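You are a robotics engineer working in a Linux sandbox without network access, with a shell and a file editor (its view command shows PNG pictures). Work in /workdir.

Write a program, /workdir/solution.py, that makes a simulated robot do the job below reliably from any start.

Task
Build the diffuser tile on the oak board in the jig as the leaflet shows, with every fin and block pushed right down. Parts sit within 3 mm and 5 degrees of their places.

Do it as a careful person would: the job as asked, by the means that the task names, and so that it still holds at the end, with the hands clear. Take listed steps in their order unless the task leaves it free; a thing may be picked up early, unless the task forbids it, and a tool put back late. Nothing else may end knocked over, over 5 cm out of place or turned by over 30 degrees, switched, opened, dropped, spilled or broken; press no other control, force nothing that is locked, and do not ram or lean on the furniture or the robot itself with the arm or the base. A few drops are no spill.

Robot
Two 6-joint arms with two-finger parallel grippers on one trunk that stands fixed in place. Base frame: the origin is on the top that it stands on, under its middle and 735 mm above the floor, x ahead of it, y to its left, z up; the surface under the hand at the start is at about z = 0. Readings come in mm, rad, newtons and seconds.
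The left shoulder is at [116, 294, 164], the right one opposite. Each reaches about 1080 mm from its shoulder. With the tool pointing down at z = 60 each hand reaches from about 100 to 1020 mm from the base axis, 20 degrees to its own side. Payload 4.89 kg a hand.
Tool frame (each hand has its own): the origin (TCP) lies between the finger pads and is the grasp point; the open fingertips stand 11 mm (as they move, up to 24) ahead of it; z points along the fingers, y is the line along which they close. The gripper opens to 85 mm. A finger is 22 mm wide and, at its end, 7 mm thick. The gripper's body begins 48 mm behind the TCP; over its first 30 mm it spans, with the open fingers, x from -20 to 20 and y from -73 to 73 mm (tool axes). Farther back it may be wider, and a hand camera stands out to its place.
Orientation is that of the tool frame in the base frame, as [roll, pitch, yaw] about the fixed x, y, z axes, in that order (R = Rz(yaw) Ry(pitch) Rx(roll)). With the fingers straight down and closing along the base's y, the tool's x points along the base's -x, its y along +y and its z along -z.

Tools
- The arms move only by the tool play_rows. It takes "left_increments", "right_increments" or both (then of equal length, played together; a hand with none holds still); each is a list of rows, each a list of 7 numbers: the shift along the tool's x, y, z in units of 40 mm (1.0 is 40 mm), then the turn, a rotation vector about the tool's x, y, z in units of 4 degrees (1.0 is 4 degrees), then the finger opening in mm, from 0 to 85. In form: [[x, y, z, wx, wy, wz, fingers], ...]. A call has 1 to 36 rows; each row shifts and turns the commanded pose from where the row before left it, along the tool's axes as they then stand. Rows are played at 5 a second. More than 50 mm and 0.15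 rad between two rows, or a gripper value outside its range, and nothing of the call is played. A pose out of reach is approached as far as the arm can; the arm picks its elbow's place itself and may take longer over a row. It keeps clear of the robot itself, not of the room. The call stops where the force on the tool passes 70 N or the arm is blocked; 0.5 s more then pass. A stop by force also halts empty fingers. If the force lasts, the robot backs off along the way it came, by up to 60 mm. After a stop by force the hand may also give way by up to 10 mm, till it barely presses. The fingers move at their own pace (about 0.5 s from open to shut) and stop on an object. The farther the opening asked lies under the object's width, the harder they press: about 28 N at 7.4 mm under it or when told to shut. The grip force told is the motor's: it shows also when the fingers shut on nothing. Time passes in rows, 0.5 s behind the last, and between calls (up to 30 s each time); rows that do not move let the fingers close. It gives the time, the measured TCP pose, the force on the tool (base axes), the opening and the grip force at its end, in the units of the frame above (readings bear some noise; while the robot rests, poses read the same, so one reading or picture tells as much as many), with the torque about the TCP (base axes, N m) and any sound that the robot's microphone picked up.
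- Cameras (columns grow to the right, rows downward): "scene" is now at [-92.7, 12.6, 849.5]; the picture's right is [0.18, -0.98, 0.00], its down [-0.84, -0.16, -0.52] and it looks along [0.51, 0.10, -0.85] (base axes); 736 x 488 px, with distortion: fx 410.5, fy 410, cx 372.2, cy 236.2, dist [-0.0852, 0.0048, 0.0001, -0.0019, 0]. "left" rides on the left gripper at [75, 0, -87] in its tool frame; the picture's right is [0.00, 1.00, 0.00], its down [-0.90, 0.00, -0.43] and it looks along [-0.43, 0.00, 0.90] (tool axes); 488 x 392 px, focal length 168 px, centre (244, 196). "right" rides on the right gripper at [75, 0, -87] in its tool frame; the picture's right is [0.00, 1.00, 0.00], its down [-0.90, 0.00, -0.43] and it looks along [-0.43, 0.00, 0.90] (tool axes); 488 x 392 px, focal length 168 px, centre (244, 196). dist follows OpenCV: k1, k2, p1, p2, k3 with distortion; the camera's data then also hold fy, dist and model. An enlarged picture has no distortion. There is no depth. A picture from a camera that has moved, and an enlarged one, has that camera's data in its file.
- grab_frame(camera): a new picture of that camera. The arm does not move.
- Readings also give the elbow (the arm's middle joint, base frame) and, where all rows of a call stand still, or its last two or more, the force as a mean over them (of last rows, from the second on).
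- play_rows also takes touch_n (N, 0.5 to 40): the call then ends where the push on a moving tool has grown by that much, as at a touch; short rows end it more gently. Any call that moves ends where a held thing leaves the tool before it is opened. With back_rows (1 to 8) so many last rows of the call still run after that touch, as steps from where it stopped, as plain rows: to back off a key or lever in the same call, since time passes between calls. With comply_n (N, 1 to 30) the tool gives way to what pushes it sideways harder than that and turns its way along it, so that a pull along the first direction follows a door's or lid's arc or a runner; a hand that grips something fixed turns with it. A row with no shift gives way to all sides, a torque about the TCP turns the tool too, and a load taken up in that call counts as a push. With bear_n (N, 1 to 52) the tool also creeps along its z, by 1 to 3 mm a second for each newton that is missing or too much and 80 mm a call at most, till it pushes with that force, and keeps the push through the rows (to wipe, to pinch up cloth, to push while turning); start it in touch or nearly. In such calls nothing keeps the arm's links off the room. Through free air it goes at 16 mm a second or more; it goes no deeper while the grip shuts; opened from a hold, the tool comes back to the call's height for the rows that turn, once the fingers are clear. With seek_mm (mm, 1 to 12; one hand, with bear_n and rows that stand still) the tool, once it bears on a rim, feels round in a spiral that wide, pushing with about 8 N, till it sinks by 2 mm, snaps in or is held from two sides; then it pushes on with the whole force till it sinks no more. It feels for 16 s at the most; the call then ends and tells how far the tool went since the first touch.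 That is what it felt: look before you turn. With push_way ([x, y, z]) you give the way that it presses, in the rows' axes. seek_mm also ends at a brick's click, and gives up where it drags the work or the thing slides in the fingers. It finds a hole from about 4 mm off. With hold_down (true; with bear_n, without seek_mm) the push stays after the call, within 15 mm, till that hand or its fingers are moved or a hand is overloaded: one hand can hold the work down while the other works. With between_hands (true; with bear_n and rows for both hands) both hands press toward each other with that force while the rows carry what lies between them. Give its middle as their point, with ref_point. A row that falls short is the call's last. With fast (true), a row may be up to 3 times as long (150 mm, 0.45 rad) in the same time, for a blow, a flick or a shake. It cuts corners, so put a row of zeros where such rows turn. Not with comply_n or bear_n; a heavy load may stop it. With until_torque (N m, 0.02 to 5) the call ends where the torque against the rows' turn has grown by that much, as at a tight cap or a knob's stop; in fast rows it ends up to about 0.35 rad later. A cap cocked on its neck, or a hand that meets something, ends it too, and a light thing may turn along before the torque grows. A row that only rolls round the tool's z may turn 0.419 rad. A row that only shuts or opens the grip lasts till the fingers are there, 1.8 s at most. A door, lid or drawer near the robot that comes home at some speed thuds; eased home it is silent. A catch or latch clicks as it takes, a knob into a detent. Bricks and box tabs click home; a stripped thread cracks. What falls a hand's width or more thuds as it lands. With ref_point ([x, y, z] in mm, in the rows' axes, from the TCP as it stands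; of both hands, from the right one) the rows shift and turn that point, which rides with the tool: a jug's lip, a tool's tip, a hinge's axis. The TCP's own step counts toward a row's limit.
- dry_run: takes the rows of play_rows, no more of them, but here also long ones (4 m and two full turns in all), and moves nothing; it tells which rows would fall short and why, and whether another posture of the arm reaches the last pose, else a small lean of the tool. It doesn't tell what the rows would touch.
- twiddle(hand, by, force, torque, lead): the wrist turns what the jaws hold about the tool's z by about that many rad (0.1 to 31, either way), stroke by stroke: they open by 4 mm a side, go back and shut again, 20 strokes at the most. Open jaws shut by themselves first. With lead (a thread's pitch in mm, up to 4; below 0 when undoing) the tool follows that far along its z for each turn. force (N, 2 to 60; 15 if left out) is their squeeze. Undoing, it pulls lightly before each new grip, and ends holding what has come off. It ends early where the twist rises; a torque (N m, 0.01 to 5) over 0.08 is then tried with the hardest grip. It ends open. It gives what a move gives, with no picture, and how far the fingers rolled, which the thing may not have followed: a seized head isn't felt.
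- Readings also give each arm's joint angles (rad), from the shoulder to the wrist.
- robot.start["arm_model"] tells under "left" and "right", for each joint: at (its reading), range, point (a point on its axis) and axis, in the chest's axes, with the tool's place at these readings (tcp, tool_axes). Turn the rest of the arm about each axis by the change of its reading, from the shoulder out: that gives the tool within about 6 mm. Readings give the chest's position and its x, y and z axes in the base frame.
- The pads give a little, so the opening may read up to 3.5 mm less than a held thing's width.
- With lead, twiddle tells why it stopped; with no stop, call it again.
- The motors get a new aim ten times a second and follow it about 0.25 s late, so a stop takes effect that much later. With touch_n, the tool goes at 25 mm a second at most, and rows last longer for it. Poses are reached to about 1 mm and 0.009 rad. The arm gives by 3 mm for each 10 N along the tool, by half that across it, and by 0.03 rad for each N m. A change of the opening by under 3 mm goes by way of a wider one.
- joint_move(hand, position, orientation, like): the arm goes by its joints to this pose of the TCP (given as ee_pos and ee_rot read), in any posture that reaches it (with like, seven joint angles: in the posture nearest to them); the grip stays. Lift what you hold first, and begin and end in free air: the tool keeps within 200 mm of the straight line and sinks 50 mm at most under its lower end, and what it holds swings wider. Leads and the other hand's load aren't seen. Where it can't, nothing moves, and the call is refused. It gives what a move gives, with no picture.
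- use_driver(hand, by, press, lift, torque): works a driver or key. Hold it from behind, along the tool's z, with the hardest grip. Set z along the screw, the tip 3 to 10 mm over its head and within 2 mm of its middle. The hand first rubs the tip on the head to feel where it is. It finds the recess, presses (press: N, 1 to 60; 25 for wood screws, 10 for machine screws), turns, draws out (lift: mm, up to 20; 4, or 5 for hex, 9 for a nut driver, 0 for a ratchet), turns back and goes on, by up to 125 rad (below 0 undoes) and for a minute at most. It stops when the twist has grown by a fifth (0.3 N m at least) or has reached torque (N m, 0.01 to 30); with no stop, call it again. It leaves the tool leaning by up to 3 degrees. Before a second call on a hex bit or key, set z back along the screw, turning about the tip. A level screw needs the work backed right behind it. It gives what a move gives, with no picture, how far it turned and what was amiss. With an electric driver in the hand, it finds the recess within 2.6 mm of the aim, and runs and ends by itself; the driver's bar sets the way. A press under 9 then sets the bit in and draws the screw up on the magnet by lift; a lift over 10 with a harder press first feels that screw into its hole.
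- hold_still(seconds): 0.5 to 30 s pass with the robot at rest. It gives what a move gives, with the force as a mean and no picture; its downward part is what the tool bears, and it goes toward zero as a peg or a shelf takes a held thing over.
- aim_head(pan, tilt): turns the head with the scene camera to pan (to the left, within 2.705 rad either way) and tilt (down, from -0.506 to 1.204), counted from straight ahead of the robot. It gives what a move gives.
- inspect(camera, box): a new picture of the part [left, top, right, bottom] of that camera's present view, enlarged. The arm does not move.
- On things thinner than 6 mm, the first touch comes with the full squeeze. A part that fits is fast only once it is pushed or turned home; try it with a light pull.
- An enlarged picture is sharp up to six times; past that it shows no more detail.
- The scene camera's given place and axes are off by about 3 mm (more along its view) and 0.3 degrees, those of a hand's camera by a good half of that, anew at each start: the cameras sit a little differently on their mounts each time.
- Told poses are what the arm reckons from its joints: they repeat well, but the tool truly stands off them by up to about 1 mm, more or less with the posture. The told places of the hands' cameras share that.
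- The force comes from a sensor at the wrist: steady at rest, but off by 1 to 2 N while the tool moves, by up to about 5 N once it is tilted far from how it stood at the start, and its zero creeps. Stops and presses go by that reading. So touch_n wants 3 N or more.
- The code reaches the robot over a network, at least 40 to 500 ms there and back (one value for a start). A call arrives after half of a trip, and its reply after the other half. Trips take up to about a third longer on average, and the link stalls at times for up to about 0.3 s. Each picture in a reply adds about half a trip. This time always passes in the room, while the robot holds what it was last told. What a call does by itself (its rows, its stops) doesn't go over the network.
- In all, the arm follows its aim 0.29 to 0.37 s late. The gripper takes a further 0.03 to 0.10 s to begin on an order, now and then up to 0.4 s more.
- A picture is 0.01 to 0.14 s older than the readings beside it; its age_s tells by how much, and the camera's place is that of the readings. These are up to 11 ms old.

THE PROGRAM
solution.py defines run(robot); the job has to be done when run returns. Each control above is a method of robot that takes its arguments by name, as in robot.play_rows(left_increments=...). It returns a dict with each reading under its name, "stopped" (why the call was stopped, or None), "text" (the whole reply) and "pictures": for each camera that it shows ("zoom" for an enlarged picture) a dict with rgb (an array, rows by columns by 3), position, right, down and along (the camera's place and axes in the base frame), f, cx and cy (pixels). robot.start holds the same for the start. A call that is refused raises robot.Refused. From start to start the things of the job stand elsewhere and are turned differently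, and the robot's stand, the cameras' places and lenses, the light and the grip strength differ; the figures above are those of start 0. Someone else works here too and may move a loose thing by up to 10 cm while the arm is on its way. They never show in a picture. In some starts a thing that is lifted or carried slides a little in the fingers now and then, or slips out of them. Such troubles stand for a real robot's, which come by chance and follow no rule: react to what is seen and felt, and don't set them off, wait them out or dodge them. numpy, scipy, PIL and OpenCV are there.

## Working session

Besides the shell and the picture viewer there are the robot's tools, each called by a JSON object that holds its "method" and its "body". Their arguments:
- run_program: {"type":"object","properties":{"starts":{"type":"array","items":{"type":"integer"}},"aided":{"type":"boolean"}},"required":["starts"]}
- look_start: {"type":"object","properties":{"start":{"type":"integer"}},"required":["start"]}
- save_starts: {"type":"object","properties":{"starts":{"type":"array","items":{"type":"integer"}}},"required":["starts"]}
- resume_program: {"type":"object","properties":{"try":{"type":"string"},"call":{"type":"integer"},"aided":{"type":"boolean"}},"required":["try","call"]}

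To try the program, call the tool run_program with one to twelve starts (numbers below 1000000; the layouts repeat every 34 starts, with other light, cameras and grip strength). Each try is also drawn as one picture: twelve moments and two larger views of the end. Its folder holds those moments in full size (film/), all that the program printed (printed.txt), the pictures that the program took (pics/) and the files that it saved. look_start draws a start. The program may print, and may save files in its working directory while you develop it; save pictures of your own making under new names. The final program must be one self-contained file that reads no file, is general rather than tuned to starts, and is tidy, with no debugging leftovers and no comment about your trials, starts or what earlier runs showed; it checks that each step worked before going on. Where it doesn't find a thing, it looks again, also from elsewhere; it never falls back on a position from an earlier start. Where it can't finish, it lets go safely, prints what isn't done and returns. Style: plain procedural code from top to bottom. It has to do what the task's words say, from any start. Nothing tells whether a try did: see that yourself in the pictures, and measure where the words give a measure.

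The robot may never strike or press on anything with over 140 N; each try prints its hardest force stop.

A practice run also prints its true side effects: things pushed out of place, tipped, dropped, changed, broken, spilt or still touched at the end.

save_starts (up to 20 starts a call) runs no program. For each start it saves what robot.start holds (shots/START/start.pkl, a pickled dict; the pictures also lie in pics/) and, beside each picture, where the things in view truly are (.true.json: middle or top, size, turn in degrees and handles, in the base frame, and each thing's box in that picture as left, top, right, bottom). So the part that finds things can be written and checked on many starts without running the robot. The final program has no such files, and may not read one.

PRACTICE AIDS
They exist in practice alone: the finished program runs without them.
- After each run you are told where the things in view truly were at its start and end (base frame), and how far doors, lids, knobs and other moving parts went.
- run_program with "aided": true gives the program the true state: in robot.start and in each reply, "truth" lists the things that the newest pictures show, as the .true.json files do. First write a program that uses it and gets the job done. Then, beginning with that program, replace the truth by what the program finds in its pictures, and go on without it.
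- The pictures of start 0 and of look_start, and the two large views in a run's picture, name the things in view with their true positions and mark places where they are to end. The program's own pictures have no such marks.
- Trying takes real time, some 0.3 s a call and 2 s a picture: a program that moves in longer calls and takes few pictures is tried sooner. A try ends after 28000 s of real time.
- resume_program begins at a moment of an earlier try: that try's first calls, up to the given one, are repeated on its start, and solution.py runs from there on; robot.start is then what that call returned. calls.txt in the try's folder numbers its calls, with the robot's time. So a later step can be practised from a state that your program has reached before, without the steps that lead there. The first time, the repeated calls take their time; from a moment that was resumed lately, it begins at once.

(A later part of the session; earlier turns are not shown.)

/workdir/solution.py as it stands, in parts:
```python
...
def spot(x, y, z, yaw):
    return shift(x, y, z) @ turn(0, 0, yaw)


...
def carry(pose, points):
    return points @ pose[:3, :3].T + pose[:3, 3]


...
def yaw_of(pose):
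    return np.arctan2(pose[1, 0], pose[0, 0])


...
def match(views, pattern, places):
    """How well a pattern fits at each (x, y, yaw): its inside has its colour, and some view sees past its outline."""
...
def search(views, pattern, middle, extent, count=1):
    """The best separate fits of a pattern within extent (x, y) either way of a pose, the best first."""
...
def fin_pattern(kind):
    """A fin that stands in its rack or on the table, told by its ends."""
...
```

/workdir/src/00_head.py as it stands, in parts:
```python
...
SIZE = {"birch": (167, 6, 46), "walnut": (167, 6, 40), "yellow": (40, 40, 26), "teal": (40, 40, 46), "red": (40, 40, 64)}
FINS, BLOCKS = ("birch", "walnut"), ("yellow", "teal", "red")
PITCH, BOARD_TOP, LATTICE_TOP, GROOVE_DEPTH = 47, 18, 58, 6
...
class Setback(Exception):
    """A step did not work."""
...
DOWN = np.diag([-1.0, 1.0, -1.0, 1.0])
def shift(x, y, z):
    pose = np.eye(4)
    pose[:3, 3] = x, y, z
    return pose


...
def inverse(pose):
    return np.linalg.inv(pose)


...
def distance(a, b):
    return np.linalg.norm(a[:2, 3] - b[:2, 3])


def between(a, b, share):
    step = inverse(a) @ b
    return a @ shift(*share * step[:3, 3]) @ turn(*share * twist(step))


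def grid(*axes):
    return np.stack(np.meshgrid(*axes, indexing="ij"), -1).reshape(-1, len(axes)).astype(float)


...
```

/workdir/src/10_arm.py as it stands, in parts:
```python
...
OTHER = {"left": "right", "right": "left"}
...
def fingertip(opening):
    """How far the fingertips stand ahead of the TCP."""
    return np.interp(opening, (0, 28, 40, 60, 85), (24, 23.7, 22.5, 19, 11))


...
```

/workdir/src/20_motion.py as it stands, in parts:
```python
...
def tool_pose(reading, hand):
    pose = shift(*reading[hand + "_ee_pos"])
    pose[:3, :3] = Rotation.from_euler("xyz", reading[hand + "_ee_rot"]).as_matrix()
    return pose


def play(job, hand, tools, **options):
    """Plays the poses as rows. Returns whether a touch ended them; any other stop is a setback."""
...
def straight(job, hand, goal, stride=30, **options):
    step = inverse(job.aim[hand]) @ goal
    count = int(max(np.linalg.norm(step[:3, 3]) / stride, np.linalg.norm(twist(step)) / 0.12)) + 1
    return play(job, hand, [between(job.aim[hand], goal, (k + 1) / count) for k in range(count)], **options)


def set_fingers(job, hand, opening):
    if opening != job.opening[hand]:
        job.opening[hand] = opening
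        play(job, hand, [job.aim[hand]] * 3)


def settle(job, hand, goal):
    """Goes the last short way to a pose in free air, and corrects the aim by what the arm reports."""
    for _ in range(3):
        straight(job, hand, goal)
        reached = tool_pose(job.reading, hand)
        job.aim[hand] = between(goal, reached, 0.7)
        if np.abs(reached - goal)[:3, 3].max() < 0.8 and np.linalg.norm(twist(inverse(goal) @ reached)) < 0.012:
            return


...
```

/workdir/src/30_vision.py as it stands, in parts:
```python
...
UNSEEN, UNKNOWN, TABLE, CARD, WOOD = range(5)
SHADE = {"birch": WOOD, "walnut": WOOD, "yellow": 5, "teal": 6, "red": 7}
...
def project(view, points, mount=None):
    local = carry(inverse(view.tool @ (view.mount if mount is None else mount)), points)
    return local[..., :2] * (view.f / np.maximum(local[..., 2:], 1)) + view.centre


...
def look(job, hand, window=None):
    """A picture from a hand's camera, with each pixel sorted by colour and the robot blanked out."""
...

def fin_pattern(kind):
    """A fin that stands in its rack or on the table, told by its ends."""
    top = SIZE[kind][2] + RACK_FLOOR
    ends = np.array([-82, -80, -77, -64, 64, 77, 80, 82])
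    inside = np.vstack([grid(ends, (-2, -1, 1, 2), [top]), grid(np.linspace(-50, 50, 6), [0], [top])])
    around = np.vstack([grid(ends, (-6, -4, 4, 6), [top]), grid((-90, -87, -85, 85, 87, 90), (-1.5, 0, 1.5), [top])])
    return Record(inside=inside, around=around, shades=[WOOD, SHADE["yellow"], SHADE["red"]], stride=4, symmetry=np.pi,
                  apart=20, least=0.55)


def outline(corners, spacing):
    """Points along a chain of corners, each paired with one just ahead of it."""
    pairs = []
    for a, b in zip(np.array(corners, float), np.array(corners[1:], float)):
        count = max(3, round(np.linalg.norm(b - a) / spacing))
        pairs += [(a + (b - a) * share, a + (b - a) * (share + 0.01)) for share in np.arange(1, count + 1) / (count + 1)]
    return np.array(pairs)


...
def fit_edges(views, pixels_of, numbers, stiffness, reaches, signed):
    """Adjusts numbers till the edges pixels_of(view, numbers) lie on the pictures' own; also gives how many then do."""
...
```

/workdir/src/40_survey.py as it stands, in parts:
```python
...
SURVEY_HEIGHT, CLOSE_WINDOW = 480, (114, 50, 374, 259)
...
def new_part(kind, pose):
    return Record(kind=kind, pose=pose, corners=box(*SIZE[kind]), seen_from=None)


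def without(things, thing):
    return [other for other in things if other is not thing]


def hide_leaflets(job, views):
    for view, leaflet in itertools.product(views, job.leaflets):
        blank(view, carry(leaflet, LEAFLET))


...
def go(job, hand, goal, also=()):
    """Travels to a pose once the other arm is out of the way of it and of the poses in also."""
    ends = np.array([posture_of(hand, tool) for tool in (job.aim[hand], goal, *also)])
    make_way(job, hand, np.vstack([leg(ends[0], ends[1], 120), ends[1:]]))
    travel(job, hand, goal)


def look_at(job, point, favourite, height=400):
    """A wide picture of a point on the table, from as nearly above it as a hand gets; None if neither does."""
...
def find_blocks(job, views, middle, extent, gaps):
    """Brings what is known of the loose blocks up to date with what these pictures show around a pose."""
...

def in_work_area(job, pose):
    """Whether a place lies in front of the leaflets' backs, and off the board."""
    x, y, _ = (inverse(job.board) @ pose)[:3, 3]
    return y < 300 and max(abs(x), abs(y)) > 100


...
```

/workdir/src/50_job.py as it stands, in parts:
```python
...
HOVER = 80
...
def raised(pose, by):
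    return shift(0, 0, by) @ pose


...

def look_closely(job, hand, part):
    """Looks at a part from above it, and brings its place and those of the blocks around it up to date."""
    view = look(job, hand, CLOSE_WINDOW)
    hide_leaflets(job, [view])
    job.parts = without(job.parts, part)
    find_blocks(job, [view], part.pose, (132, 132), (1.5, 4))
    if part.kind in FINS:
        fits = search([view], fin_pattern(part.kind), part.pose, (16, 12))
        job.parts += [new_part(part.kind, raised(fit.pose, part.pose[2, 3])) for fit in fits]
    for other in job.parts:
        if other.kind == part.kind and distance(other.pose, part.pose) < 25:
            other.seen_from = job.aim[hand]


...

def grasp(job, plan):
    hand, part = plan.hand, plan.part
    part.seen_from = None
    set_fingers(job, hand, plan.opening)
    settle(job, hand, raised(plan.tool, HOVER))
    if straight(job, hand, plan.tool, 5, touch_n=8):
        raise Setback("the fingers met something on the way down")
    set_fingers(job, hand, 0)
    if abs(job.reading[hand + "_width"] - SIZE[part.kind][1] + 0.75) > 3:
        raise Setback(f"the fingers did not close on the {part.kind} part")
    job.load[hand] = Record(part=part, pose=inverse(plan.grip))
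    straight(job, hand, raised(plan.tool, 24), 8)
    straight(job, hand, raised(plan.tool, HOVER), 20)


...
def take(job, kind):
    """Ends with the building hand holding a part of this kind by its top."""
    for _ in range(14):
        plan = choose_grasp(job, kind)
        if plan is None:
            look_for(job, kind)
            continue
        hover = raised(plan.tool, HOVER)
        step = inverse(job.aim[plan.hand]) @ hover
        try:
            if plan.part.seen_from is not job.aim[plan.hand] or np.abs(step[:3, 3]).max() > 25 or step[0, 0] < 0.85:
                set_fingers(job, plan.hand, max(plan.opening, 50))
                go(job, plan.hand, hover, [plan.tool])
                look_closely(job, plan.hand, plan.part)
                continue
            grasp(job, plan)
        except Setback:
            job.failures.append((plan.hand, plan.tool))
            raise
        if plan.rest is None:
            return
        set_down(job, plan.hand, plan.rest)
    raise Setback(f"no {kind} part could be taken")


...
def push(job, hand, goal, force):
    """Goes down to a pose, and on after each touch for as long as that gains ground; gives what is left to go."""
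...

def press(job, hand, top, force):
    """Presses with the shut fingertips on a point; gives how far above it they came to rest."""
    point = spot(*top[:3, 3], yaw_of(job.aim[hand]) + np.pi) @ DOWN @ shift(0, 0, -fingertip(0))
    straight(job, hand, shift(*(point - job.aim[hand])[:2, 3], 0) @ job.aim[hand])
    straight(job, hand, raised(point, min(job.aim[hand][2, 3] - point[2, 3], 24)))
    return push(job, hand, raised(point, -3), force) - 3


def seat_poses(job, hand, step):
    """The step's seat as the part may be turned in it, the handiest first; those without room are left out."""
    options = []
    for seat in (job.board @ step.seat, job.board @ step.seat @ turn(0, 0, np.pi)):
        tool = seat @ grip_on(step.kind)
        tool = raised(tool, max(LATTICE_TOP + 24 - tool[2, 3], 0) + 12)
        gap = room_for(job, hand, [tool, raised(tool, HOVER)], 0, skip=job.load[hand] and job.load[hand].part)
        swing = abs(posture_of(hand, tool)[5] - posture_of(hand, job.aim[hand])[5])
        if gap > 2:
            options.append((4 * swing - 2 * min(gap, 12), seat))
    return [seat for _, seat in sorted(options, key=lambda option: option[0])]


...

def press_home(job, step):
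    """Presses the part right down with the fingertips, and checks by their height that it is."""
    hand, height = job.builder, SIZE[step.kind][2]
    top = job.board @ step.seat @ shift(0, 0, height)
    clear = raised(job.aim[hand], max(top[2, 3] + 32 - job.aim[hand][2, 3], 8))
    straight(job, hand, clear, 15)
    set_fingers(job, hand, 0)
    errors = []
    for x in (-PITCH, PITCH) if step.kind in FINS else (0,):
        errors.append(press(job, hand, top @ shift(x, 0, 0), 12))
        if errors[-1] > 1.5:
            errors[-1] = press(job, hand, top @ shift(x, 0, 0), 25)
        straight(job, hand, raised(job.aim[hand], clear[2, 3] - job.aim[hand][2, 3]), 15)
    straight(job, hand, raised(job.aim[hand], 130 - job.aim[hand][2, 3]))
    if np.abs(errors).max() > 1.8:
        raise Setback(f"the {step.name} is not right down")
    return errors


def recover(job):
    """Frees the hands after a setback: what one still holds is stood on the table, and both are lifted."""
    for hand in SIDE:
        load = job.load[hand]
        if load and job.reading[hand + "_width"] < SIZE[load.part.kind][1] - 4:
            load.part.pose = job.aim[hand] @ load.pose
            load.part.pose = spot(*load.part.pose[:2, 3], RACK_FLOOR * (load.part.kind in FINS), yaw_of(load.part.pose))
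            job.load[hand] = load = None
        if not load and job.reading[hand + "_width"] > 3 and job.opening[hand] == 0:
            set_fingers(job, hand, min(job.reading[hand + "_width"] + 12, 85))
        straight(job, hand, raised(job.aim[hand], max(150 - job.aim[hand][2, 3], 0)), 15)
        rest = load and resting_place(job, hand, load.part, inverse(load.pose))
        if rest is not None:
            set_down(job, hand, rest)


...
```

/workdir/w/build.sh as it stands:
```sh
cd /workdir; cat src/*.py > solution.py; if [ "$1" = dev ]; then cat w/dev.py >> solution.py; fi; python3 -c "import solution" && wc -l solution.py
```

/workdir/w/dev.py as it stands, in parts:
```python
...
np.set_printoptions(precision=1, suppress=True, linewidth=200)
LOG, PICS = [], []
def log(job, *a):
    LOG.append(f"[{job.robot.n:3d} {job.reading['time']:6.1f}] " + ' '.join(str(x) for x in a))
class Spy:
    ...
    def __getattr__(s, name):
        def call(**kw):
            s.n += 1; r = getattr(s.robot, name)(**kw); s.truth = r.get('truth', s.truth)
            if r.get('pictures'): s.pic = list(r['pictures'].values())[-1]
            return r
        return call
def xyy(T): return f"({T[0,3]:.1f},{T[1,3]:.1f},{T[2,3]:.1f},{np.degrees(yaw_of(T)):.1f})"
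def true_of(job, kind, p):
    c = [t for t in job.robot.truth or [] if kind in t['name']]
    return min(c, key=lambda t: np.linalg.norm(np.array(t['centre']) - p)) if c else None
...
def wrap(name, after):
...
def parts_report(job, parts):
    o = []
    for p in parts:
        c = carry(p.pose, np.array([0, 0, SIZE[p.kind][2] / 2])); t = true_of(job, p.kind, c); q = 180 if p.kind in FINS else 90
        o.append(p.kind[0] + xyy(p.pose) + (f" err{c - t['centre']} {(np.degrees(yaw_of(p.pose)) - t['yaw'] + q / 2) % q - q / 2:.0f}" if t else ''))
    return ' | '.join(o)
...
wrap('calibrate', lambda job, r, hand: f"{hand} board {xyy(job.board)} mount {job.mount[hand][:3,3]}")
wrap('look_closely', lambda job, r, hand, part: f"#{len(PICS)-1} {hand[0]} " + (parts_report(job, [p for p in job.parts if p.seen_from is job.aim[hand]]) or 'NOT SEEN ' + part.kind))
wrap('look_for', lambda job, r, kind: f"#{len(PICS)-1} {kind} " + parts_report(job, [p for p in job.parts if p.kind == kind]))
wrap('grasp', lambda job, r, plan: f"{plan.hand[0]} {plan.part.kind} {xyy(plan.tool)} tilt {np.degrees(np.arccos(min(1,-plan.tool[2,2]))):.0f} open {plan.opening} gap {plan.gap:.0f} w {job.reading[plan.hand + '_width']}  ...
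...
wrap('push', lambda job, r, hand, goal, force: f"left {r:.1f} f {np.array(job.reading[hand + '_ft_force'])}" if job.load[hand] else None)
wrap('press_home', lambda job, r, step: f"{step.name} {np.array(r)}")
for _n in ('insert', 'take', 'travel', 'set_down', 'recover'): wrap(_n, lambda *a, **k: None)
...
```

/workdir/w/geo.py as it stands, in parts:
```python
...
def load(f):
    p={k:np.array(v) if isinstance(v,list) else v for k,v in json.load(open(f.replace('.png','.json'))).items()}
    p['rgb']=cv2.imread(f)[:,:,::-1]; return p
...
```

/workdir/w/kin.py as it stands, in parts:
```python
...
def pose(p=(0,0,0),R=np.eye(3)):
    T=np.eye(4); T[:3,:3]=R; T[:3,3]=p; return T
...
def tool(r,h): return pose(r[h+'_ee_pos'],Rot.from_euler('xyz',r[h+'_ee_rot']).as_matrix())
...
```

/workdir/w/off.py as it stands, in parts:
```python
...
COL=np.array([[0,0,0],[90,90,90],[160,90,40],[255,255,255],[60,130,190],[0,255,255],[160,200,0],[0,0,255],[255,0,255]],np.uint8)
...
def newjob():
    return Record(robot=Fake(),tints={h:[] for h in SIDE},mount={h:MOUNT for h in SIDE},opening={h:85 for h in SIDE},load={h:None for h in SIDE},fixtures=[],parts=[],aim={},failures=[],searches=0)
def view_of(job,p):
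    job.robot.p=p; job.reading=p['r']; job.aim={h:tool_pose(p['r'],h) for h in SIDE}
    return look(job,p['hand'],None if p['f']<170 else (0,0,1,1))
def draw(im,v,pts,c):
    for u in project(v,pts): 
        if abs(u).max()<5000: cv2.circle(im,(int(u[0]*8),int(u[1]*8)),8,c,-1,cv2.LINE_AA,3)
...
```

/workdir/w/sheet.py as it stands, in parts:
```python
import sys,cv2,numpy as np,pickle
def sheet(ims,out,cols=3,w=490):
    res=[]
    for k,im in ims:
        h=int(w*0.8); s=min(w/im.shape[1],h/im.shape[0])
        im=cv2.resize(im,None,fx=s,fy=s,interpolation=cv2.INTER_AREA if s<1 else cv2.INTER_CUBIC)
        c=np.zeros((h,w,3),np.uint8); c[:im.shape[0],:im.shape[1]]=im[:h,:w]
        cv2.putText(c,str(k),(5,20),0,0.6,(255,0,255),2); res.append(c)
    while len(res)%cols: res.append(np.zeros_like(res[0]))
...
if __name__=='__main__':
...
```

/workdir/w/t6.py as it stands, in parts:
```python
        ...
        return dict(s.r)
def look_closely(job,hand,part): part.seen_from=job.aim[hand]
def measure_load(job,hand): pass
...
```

```bash
cd /workdir
ls -l --time-style=full-iso runs/012_start0/ runs/012_start0/pics | awk '{print $7,$9}' | sed -n '2,9p;14p;30p;200p;500p'; ls -l --time-style=full-iso solution.py | awk '{print $7}'
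cat >> w/off.py <<'E'
def load_run(run):
    P=pickle.load(open(glob.glob(f'/workdir/runs/{run}*/pics.pkl')[0],'rb'))
    for p in P: p['rgb']=cv2.imdecode(p['rgb'],1)[:,:,::-1].copy()
    return P
def view2(p):
    job=newjob(); job.mount[p['hand']]=p['mount']; job.tints[p['hand']]=[p['tint']]*9
    return view_of(job,p)
E
cd w && cat > t9.py <<'E'
from off import *
P=load_run('012'); ims=[]
for k in (15,16,17,19):
    v=view2(P[k]); im=v.rgb[:,:,::-1].copy(); sh=COL[v.shades]
    t=min([t for t in P[k]['truth'] if 'birch' in t['name']],key=lambda t:np.hypot(*(t['centre'][:2]-v.tool[:2,3])))
    T=spot(*t['centre'][:2],0,np.radians(t['yaw'])); pat=fin_pattern('birch'); pat.least=0
    F=search([v],pat,T,(16,12)); print(k,[(f.score,f.pose[:2,3]-T[:2,3]) for f in F],match([v],pat,np.array([[*T[:2,3],yaw_of(T)]])))
    draw(sh,v,carry(T,pat.inside),(0,0,0)); draw(sh,v,carry(T,pat.around),(0,255,0))
    ims+= [(k,im),(k,sh)]
sheet(ims,'a.png',4,488)
E
python3 t9.py
```

```text
 
00:00:00.000000000 calls.txt
14:46:19.025844556 film
00:00:00.000000000 film.png
14:44:04.680631723 log.txt
14:44:00.046569510 pics
14:44:04.721839647 pics.pkl
14:44:04.721839647 printed.txt
00:00:00.000000000 000_left.json
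00:00:00.000000000 026_right.json
00:00:00.000000000 1312_right.json
00:00:00.000000000 1955_right.json
13:11:57.489637632
15 [(np.float64(0.504), array([ 1.6, -0.4]))] [0.5]
16 [(np.float64(0.5294626038781163), array([3.1, 6.5]))] [0.5]
17 [(np.float64(0.903578947368421), array([ 1.2, -0.6]))] [0.8]
19 [(np.float64(0.9658947368421053), array([-0.8,  0.6]))] [0.8]
```

View /workdir/w/a.png

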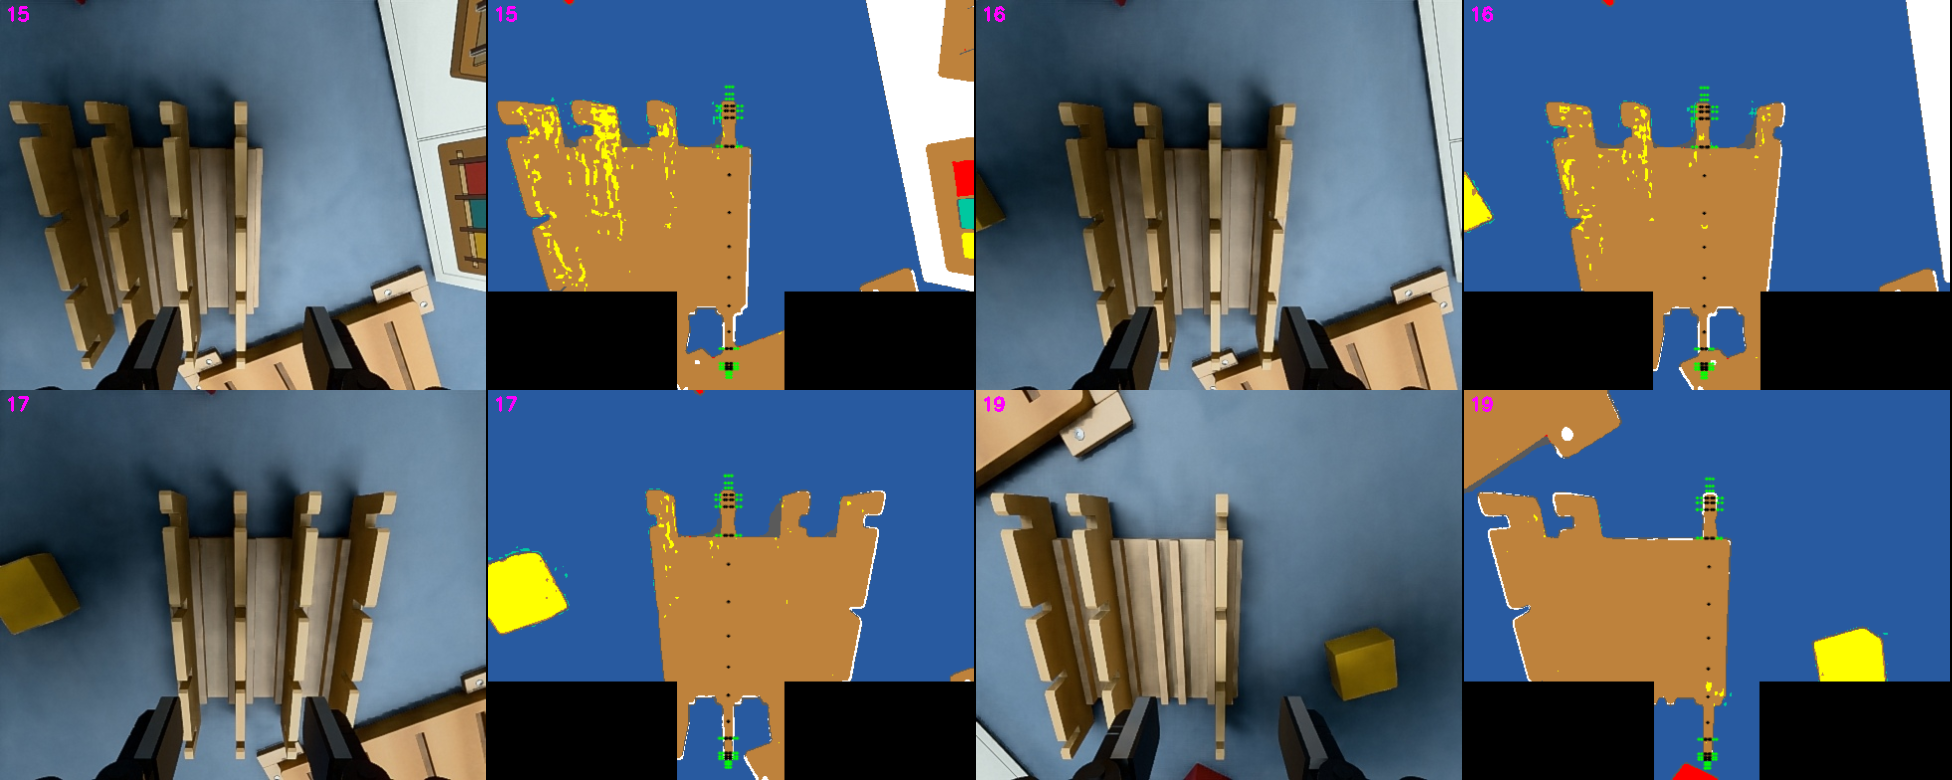

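```bash
cd /workdir && for r in runs/011_* runs/005_*; do echo $r $(ls -l --time-style=full-iso $r/printed.txt | awk '{print $7}') $(tail -1 $r/calls.txt); done; sed -n '57,122p' runs/012_start0/calls.txt | awk '{printf "%s:%s%s ", $1,$2,substr($4,1,1)}'
```

```text
runs/011_start34 12:30:24.609546519 20 39.5 s grab_frame
runs/011_start37 12:30:57.793129339 23 37.3 s inspect
runs/011_start38 12:30:24.500591433 20 34.6 s grab_frame
runs/011_start43 12:30:25.005322183 20 35.9 s grab_frame
runs/011_start44 12:31:25.485635628 21 33.0 s inspect
runs/011_start55 12:30:54.515827044 20 34.0 s grab_frame
runs/011_start59 12:30:27.418014379 20 40.5 s grab_frame
runs/011_start61 12:30:51.646213675 20 36.2 s grab_frame
runs/005_start21 11:52:00.466978884 2 1.6 s play_rows
runs/005_start25 11:50:44.823567953 2 2.0 s play_rows
runs/005_start3 11:50:44.890013889 2 1.7 s play_rows
runs/005_start4 11:50:45.007442472 2 1.5 s play_rows
runs/005_start40 11:50:38.992111541 2 1.9 s play_rows
runs/005_start55 11:51:54.160033790 2 1.4 s play_rows
57:127.0p 58:128.9p 59:131.1p 60:132.3p 61:132.6i 62:134.2p 63:135.3p 64:135.6i 65:137.4p 66:138.6p 67:138.9i 68:140.9p 69:142.2p 70:146.5p 71:148.5p 72:150.2p 73:151.7p 74:157.2p 75:158.3p 76:159.5p 77:160.6p 78:160.9i 79:162.7p 80:164.8p 81:167.0p 82:168.3p 83:170.1p 84:171.4p 85:172.6p 86:174.3p 87:175.5p 88:177.2p 89:178.4p 90:180.2p 91:181.3p 92:182.7p 93:184.6p 94:187.8p 95:188.9p 96:189.2i 97:191.2p 98:192.4p 99:193.5p 100:197.7p 101:199.4p 102:201.0p 103:202.6p 104:205.3p 105:206.5p 106:206.8i 107:208.5p 108:209.7p 109:211.9p 110:213.7p 111:215.0p 112:216.8p 113:218.2p 114:219.3p 115:221.1p 116:222.2p 117:224.0p 118:225.2p 119:227.2p 120:228.3p 121:229.7p 122:233.2p 
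```

```bash
cd /workdir && python3 - <<'E'
s=open('src/30_vision.py').read()
i,j=s.index("def fin_pattern("),s.index("def outline(")
s=s[:i]+'''def fin_pattern(top):
    """A standing fin, told by the end at its -x, which overhangs the table."""
    end = np.array([-82, -80, -77, -64])
    return Record(inside=np.vstack([grid(end, (-2, -1, 1, 2), [top]), grid(np.linspace(-50, 80, 6), [0], [top])]),
                  around=np.vstack([grid(end, (-6, -4, 4, 6), [top]), grid((-90, -87, -85), (-1.5, 0, 1.5), [top])]),
                  shades=[WOOD, SHADE["yellow"], SHADE["red"]])


'''+s[j:]
open('src/30_vision.py','w').write(s)

s=open('src/20_motion.py').read()
s=s.replace('''        straight(job, hand, goal)
        reached = tool_pose(job.reading, hand)
''','''        if not np.allclose(job.aim[hand], goal, atol=1e-4):
            straight(job, hand, goal)
        reached = tool_pose(job.reading, hand)
''')
open('src/20_motion.py','w').write(s)

s=open('src/40_survey.py').read()
s=s.replace("seen_from=None)","seen_from=None, misses=0)")
s=s.replace('''def in_work_area(''','''def find_fin(view, kind, guess):
    """The pose of a fin that stands near a guess whose -x is toward the camera; or None."""
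    length, width, height = SIZE[kind]
    places = carry(guess, grid(np.arange(-20, 21), np.arange(-12, 13), [0])) * (1, 1, 0) + (0, 0, yaw_of(guess))
    scores = match([view], fin_pattern(guess[2, 3] + height), places)
    if scores.max() < 0.6:
        return None
    x, y, yaw = places[scores > scores.max() - 0.01].mean(0)
    top = [(a * length / 2, b * width / 2, height) for a, b in ((-1, -1), (1, -1), (1, 1), (-1, 1), (-1, -1))]
    edges = np.vstack([outline(top, 4), outline(top[3:], 0.5)])

    def pose_of(numbers):
        return spot(x, y, guess[2, 3], yaw) @ spot(numbers[0] - 75, numbers[1], 0, numbers[2] / 80) @ shift(75, 0, 0)

    return pose_of(fit_edges([view], lambda view, numbers: project(view, carry(pose_of(numbers), edges)), np.zeros(3),
                             np.array([1, 3, 1]), (5, 3, 2), False)[0])


def in_work_area(''')
s=s.replace('''    set_fingers(job, hand, 0)
    middle = job.board @ shift(0, 0, BOARD_TOP)
    job.board[2, 3] += np.clip(press(job, hand, middle, 10), -2, 2)
''','''    job.board[2, 3] += np.clip(press(job, hand, job.board @ shift(0, 0, BOARD_TOP), 12), -2, 2)
''')
open('src/40_survey.py','w').write(s)

s=open('src/50_job.py').read()
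i,j=s.index("def look_closely("),s.index("def grasp(job")
s=s[:i]+'''def look_closely(job, plan):
    """Looks at a part from above it, and brings its place and those of the blocks around it up to date."""
    hand, part = plan.hand, plan.part
    view = look(job, hand, CLOSE_WINDOW)
    hide_leaflets(job, [view])
    find_blocks(job, [view], part.pose, (132, 132), (1.5, 4))
    pose = find_fin(view, part.kind, plan.tool @ inverse(plan.grip)) if part.kind in FINS else None
    if pose is not None:
        part.pose = pose
    elif any(other is part for other in job.parts):
        part.misses += 1
        job.failures.append((hand, plan.tool))
        job.parts = job.parts if part.misses < 2 else without(job.parts, part)
        return
    for other in job.parts:
        if other.kind == part.kind and distance(other.pose, part.pose) < 25:
            other.seen_from = job.aim[hand]


def look_for(job, kind):
    """Looks over the next stretch of the table for a missing part."""
    if job.searches >= 24:
        raise Setback(f"no {kind} part is found that a hand can take")
    y, x = grid((-60, -220), (0, -300, 300, -550, 550))[job.searches % 10]
    hand = job.builder if job.searches // 10 % 2 == 0 else OTHER[job.builder]
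    job.searches += 1
    view = look_at(job, carry(job.board, np.array([x, y, 0])), hand, 330)
    if view:
        hide_leaflets(job, [view])
        find_blocks(job, [view], job.board @ shift(x, y, 0), (330, 330), (3, 6))


'''+s[j:]
s=s.replace("""                set_fingers(job, plan.hand, max(plan.opening, 50))
                go(job, plan.hand, hover, [plan.tool])
                look_closely(job, plan.hand, plan.part)
""","""                job.opening[plan.hand] = max(plan.opening, 40)
                go(job, plan.hand, hover, [plan.tool])
                look_closely(job, plan)
""")
s=s.replace("""    set_fingers(job, hand, plan.opening)
    settle(job, hand, raised(plan.tool, HOVER))
    if straight(job, hand, plan.tool, 5, touch_n=8):""","""    job.opening[hand] = plan.opening
    settle(job, hand, raised(plan.tool, HOVER - 12))
    if straight(job, hand, plan.tool, 5, touch_n=8):""")
s=s.replace("""    straight(job, hand, raised(plan.tool, 24), 8)
    straight(job, hand, raised(plan.tool, HOVER), 20)
""","""    play(job, hand, [raised(plan.tool, rise) for rise in (4, 12, 24, 40, 60, HOVER)])
""")
i,j=s.index("def press(job"),s.index("def seat_poses(")
s=s[:i]+'''def press(job, hand, top, force):
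    """Shuts the fingers and presses with their tips on a point; gives how far above it they came to rest."""
    point = spot(*top[:3, 3], yaw_of(job.aim[hand]) + np.pi) @ DOWN @ shift(0, 0, -fingertip(0))
    above = raised(point, job.aim[hand][2, 3] - point[2, 3])
    job.opening[hand] = 0
    play(job, hand, [between(job.aim[hand], above, k / 4) for k in range(1, 5)])
    return push(job, hand, raised(point, -3), force) - 3


'''+s[j:]
i,j=s.index("def press_home("),s.index("def recover(")
s=s[:i]+'''def press_home(job, step):
    """Presses the part right down with the fingertips, and checks by their height that it is."""
    hand = job.builder
    top = job.board @ step.seat @ shift(0, 0, SIZE[step.kind][2])
    straight(job, hand, raised(job.aim[hand], max(top[2, 3] + 32 - job.aim[hand][2, 3], 8)), 15)
    proud = press(job, hand, top, 12)
    if proud > 1.2:
        proud = press(job, hand, top, 25)
    straight(job, hand, raised(job.aim[hand], 130 - job.aim[hand][2, 3]))
    if abs(proud) > 1.6:
        raise Setback(f"the {step.name} is not right down")
    return proud


'''+s[j:]
open('src/50_job.py','w').write(s)

s=open('w/dev.py').read()
s=s.replace("            s.n += 1; r =","            s.n += 1\n            if s.n > LIMIT: raise RuntimeError('dev call limit')\n            r =")
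s=s.replace("LOG, PICS = [], []","LOG, PICS, LIMIT = [], [], 620")
s=s.replace("""lambda job, r, hand, part: f"#{len(PICS)-1} {hand[0]} " + (parts_report(job, [p for p in job.parts if p.seen_from is job.aim[hand]]) or 'NOT SEEN ' + part.kind))""","""lambda job, r, plan: f"#{len(PICS)-1} {plan.hand[0]} " + (parts_report(job, [p for p in job.parts if p.seen_from is job.aim[plan.hand]]) or 'NOT SEEN ' + plan.part.kind + xyy(plan.part.pose) + str(true_of(job, plan.part.kind, plan.part.pose[:3,3]))))""")
s=s.replace("""wrap('look_for', lambda job, r, kind: f"#{len(PICS)-1} {kind} " + parts_report(job, [p for p in job.parts if p.kind == kind]))""","""wrap('look_for', lambda job, r, kind: f"#{len(PICS)-1} {kind} " + parts_report(job, [p for p in job.parts if p.kind == kind]) + ' TRUE ' + str([(t['centre'], t['yaw'], t['tilt']) for t in job.robot.truth or [] if kind in t['name']]))""")
s=s.replace("{np.array(r)}","{r:.1f}")
open('w/dev.py','w').write(s)
s=open('w/t6.py').read()
s=s.replace("def look_closely(job,hand,part): part.seen_from=job.aim[hand]","def look_closely(job,plan): plan.part.seen_from=job.aim[plan.hand]")
open('w/t6.py','w').write(s)
E
cd w && cat > t9.py <<'E'
from off import *
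P=load_run('012')
for k in (15,16,17,19):
    v=view2(P[k])
    t=min([t for t in P[k]['truth'] if 'birch' in t['name']],key=lambda t:np.hypot(*(t['centre'][:2]-v.tool[:2,3])))
    T=spot(*t['centre'][:2],6,yaw_of(v.tool)+np.pi)
    print(k,[(lambda F:(*(F[:2,3]-T[:2,3]).round(1).tolist(),round(np.degrees(yaw_of(F)),1)) if F is not None else None)(find_fin(v,'birch',T@spot(a,b,0,np.radians(c)))) for a,b,c in ((0,0,0),(5,4,1.5),(-8,-3,-2),(0,6,2))])
E
python3 t9.py | sed 's/np.float64//g'; python3 t6.py | grep -c FAIL; cd ..; sh w/build.sh dev
```

```text
15 [(0.4, -0.0, (154.0)), (0.4, -0.0, (154.0)), (0.4, -0.0, (154.0)), (-0.8, -2.6, (156.7))]
16 [(0.4, 0.6, (154.1)), (0.4, 0.6, (154.1)), (1.9, 3.5, (151.2)), (-0.9, -2.2, (156.9))]
17 [(0.1, -0.0, (154.0)), (0.1, -0.0, (154.0)), (1.5, 2.7, (151.3)), (-1.1, -2.7, (156.8))]
19 [(-0.1, 0.3, (-25.9)), (1.2, 3.1, (-23.1)), (-0.1, 0.3, (-25.9)), (1.2, 3.1, (-23.1))]
2
1118 solution.py
```

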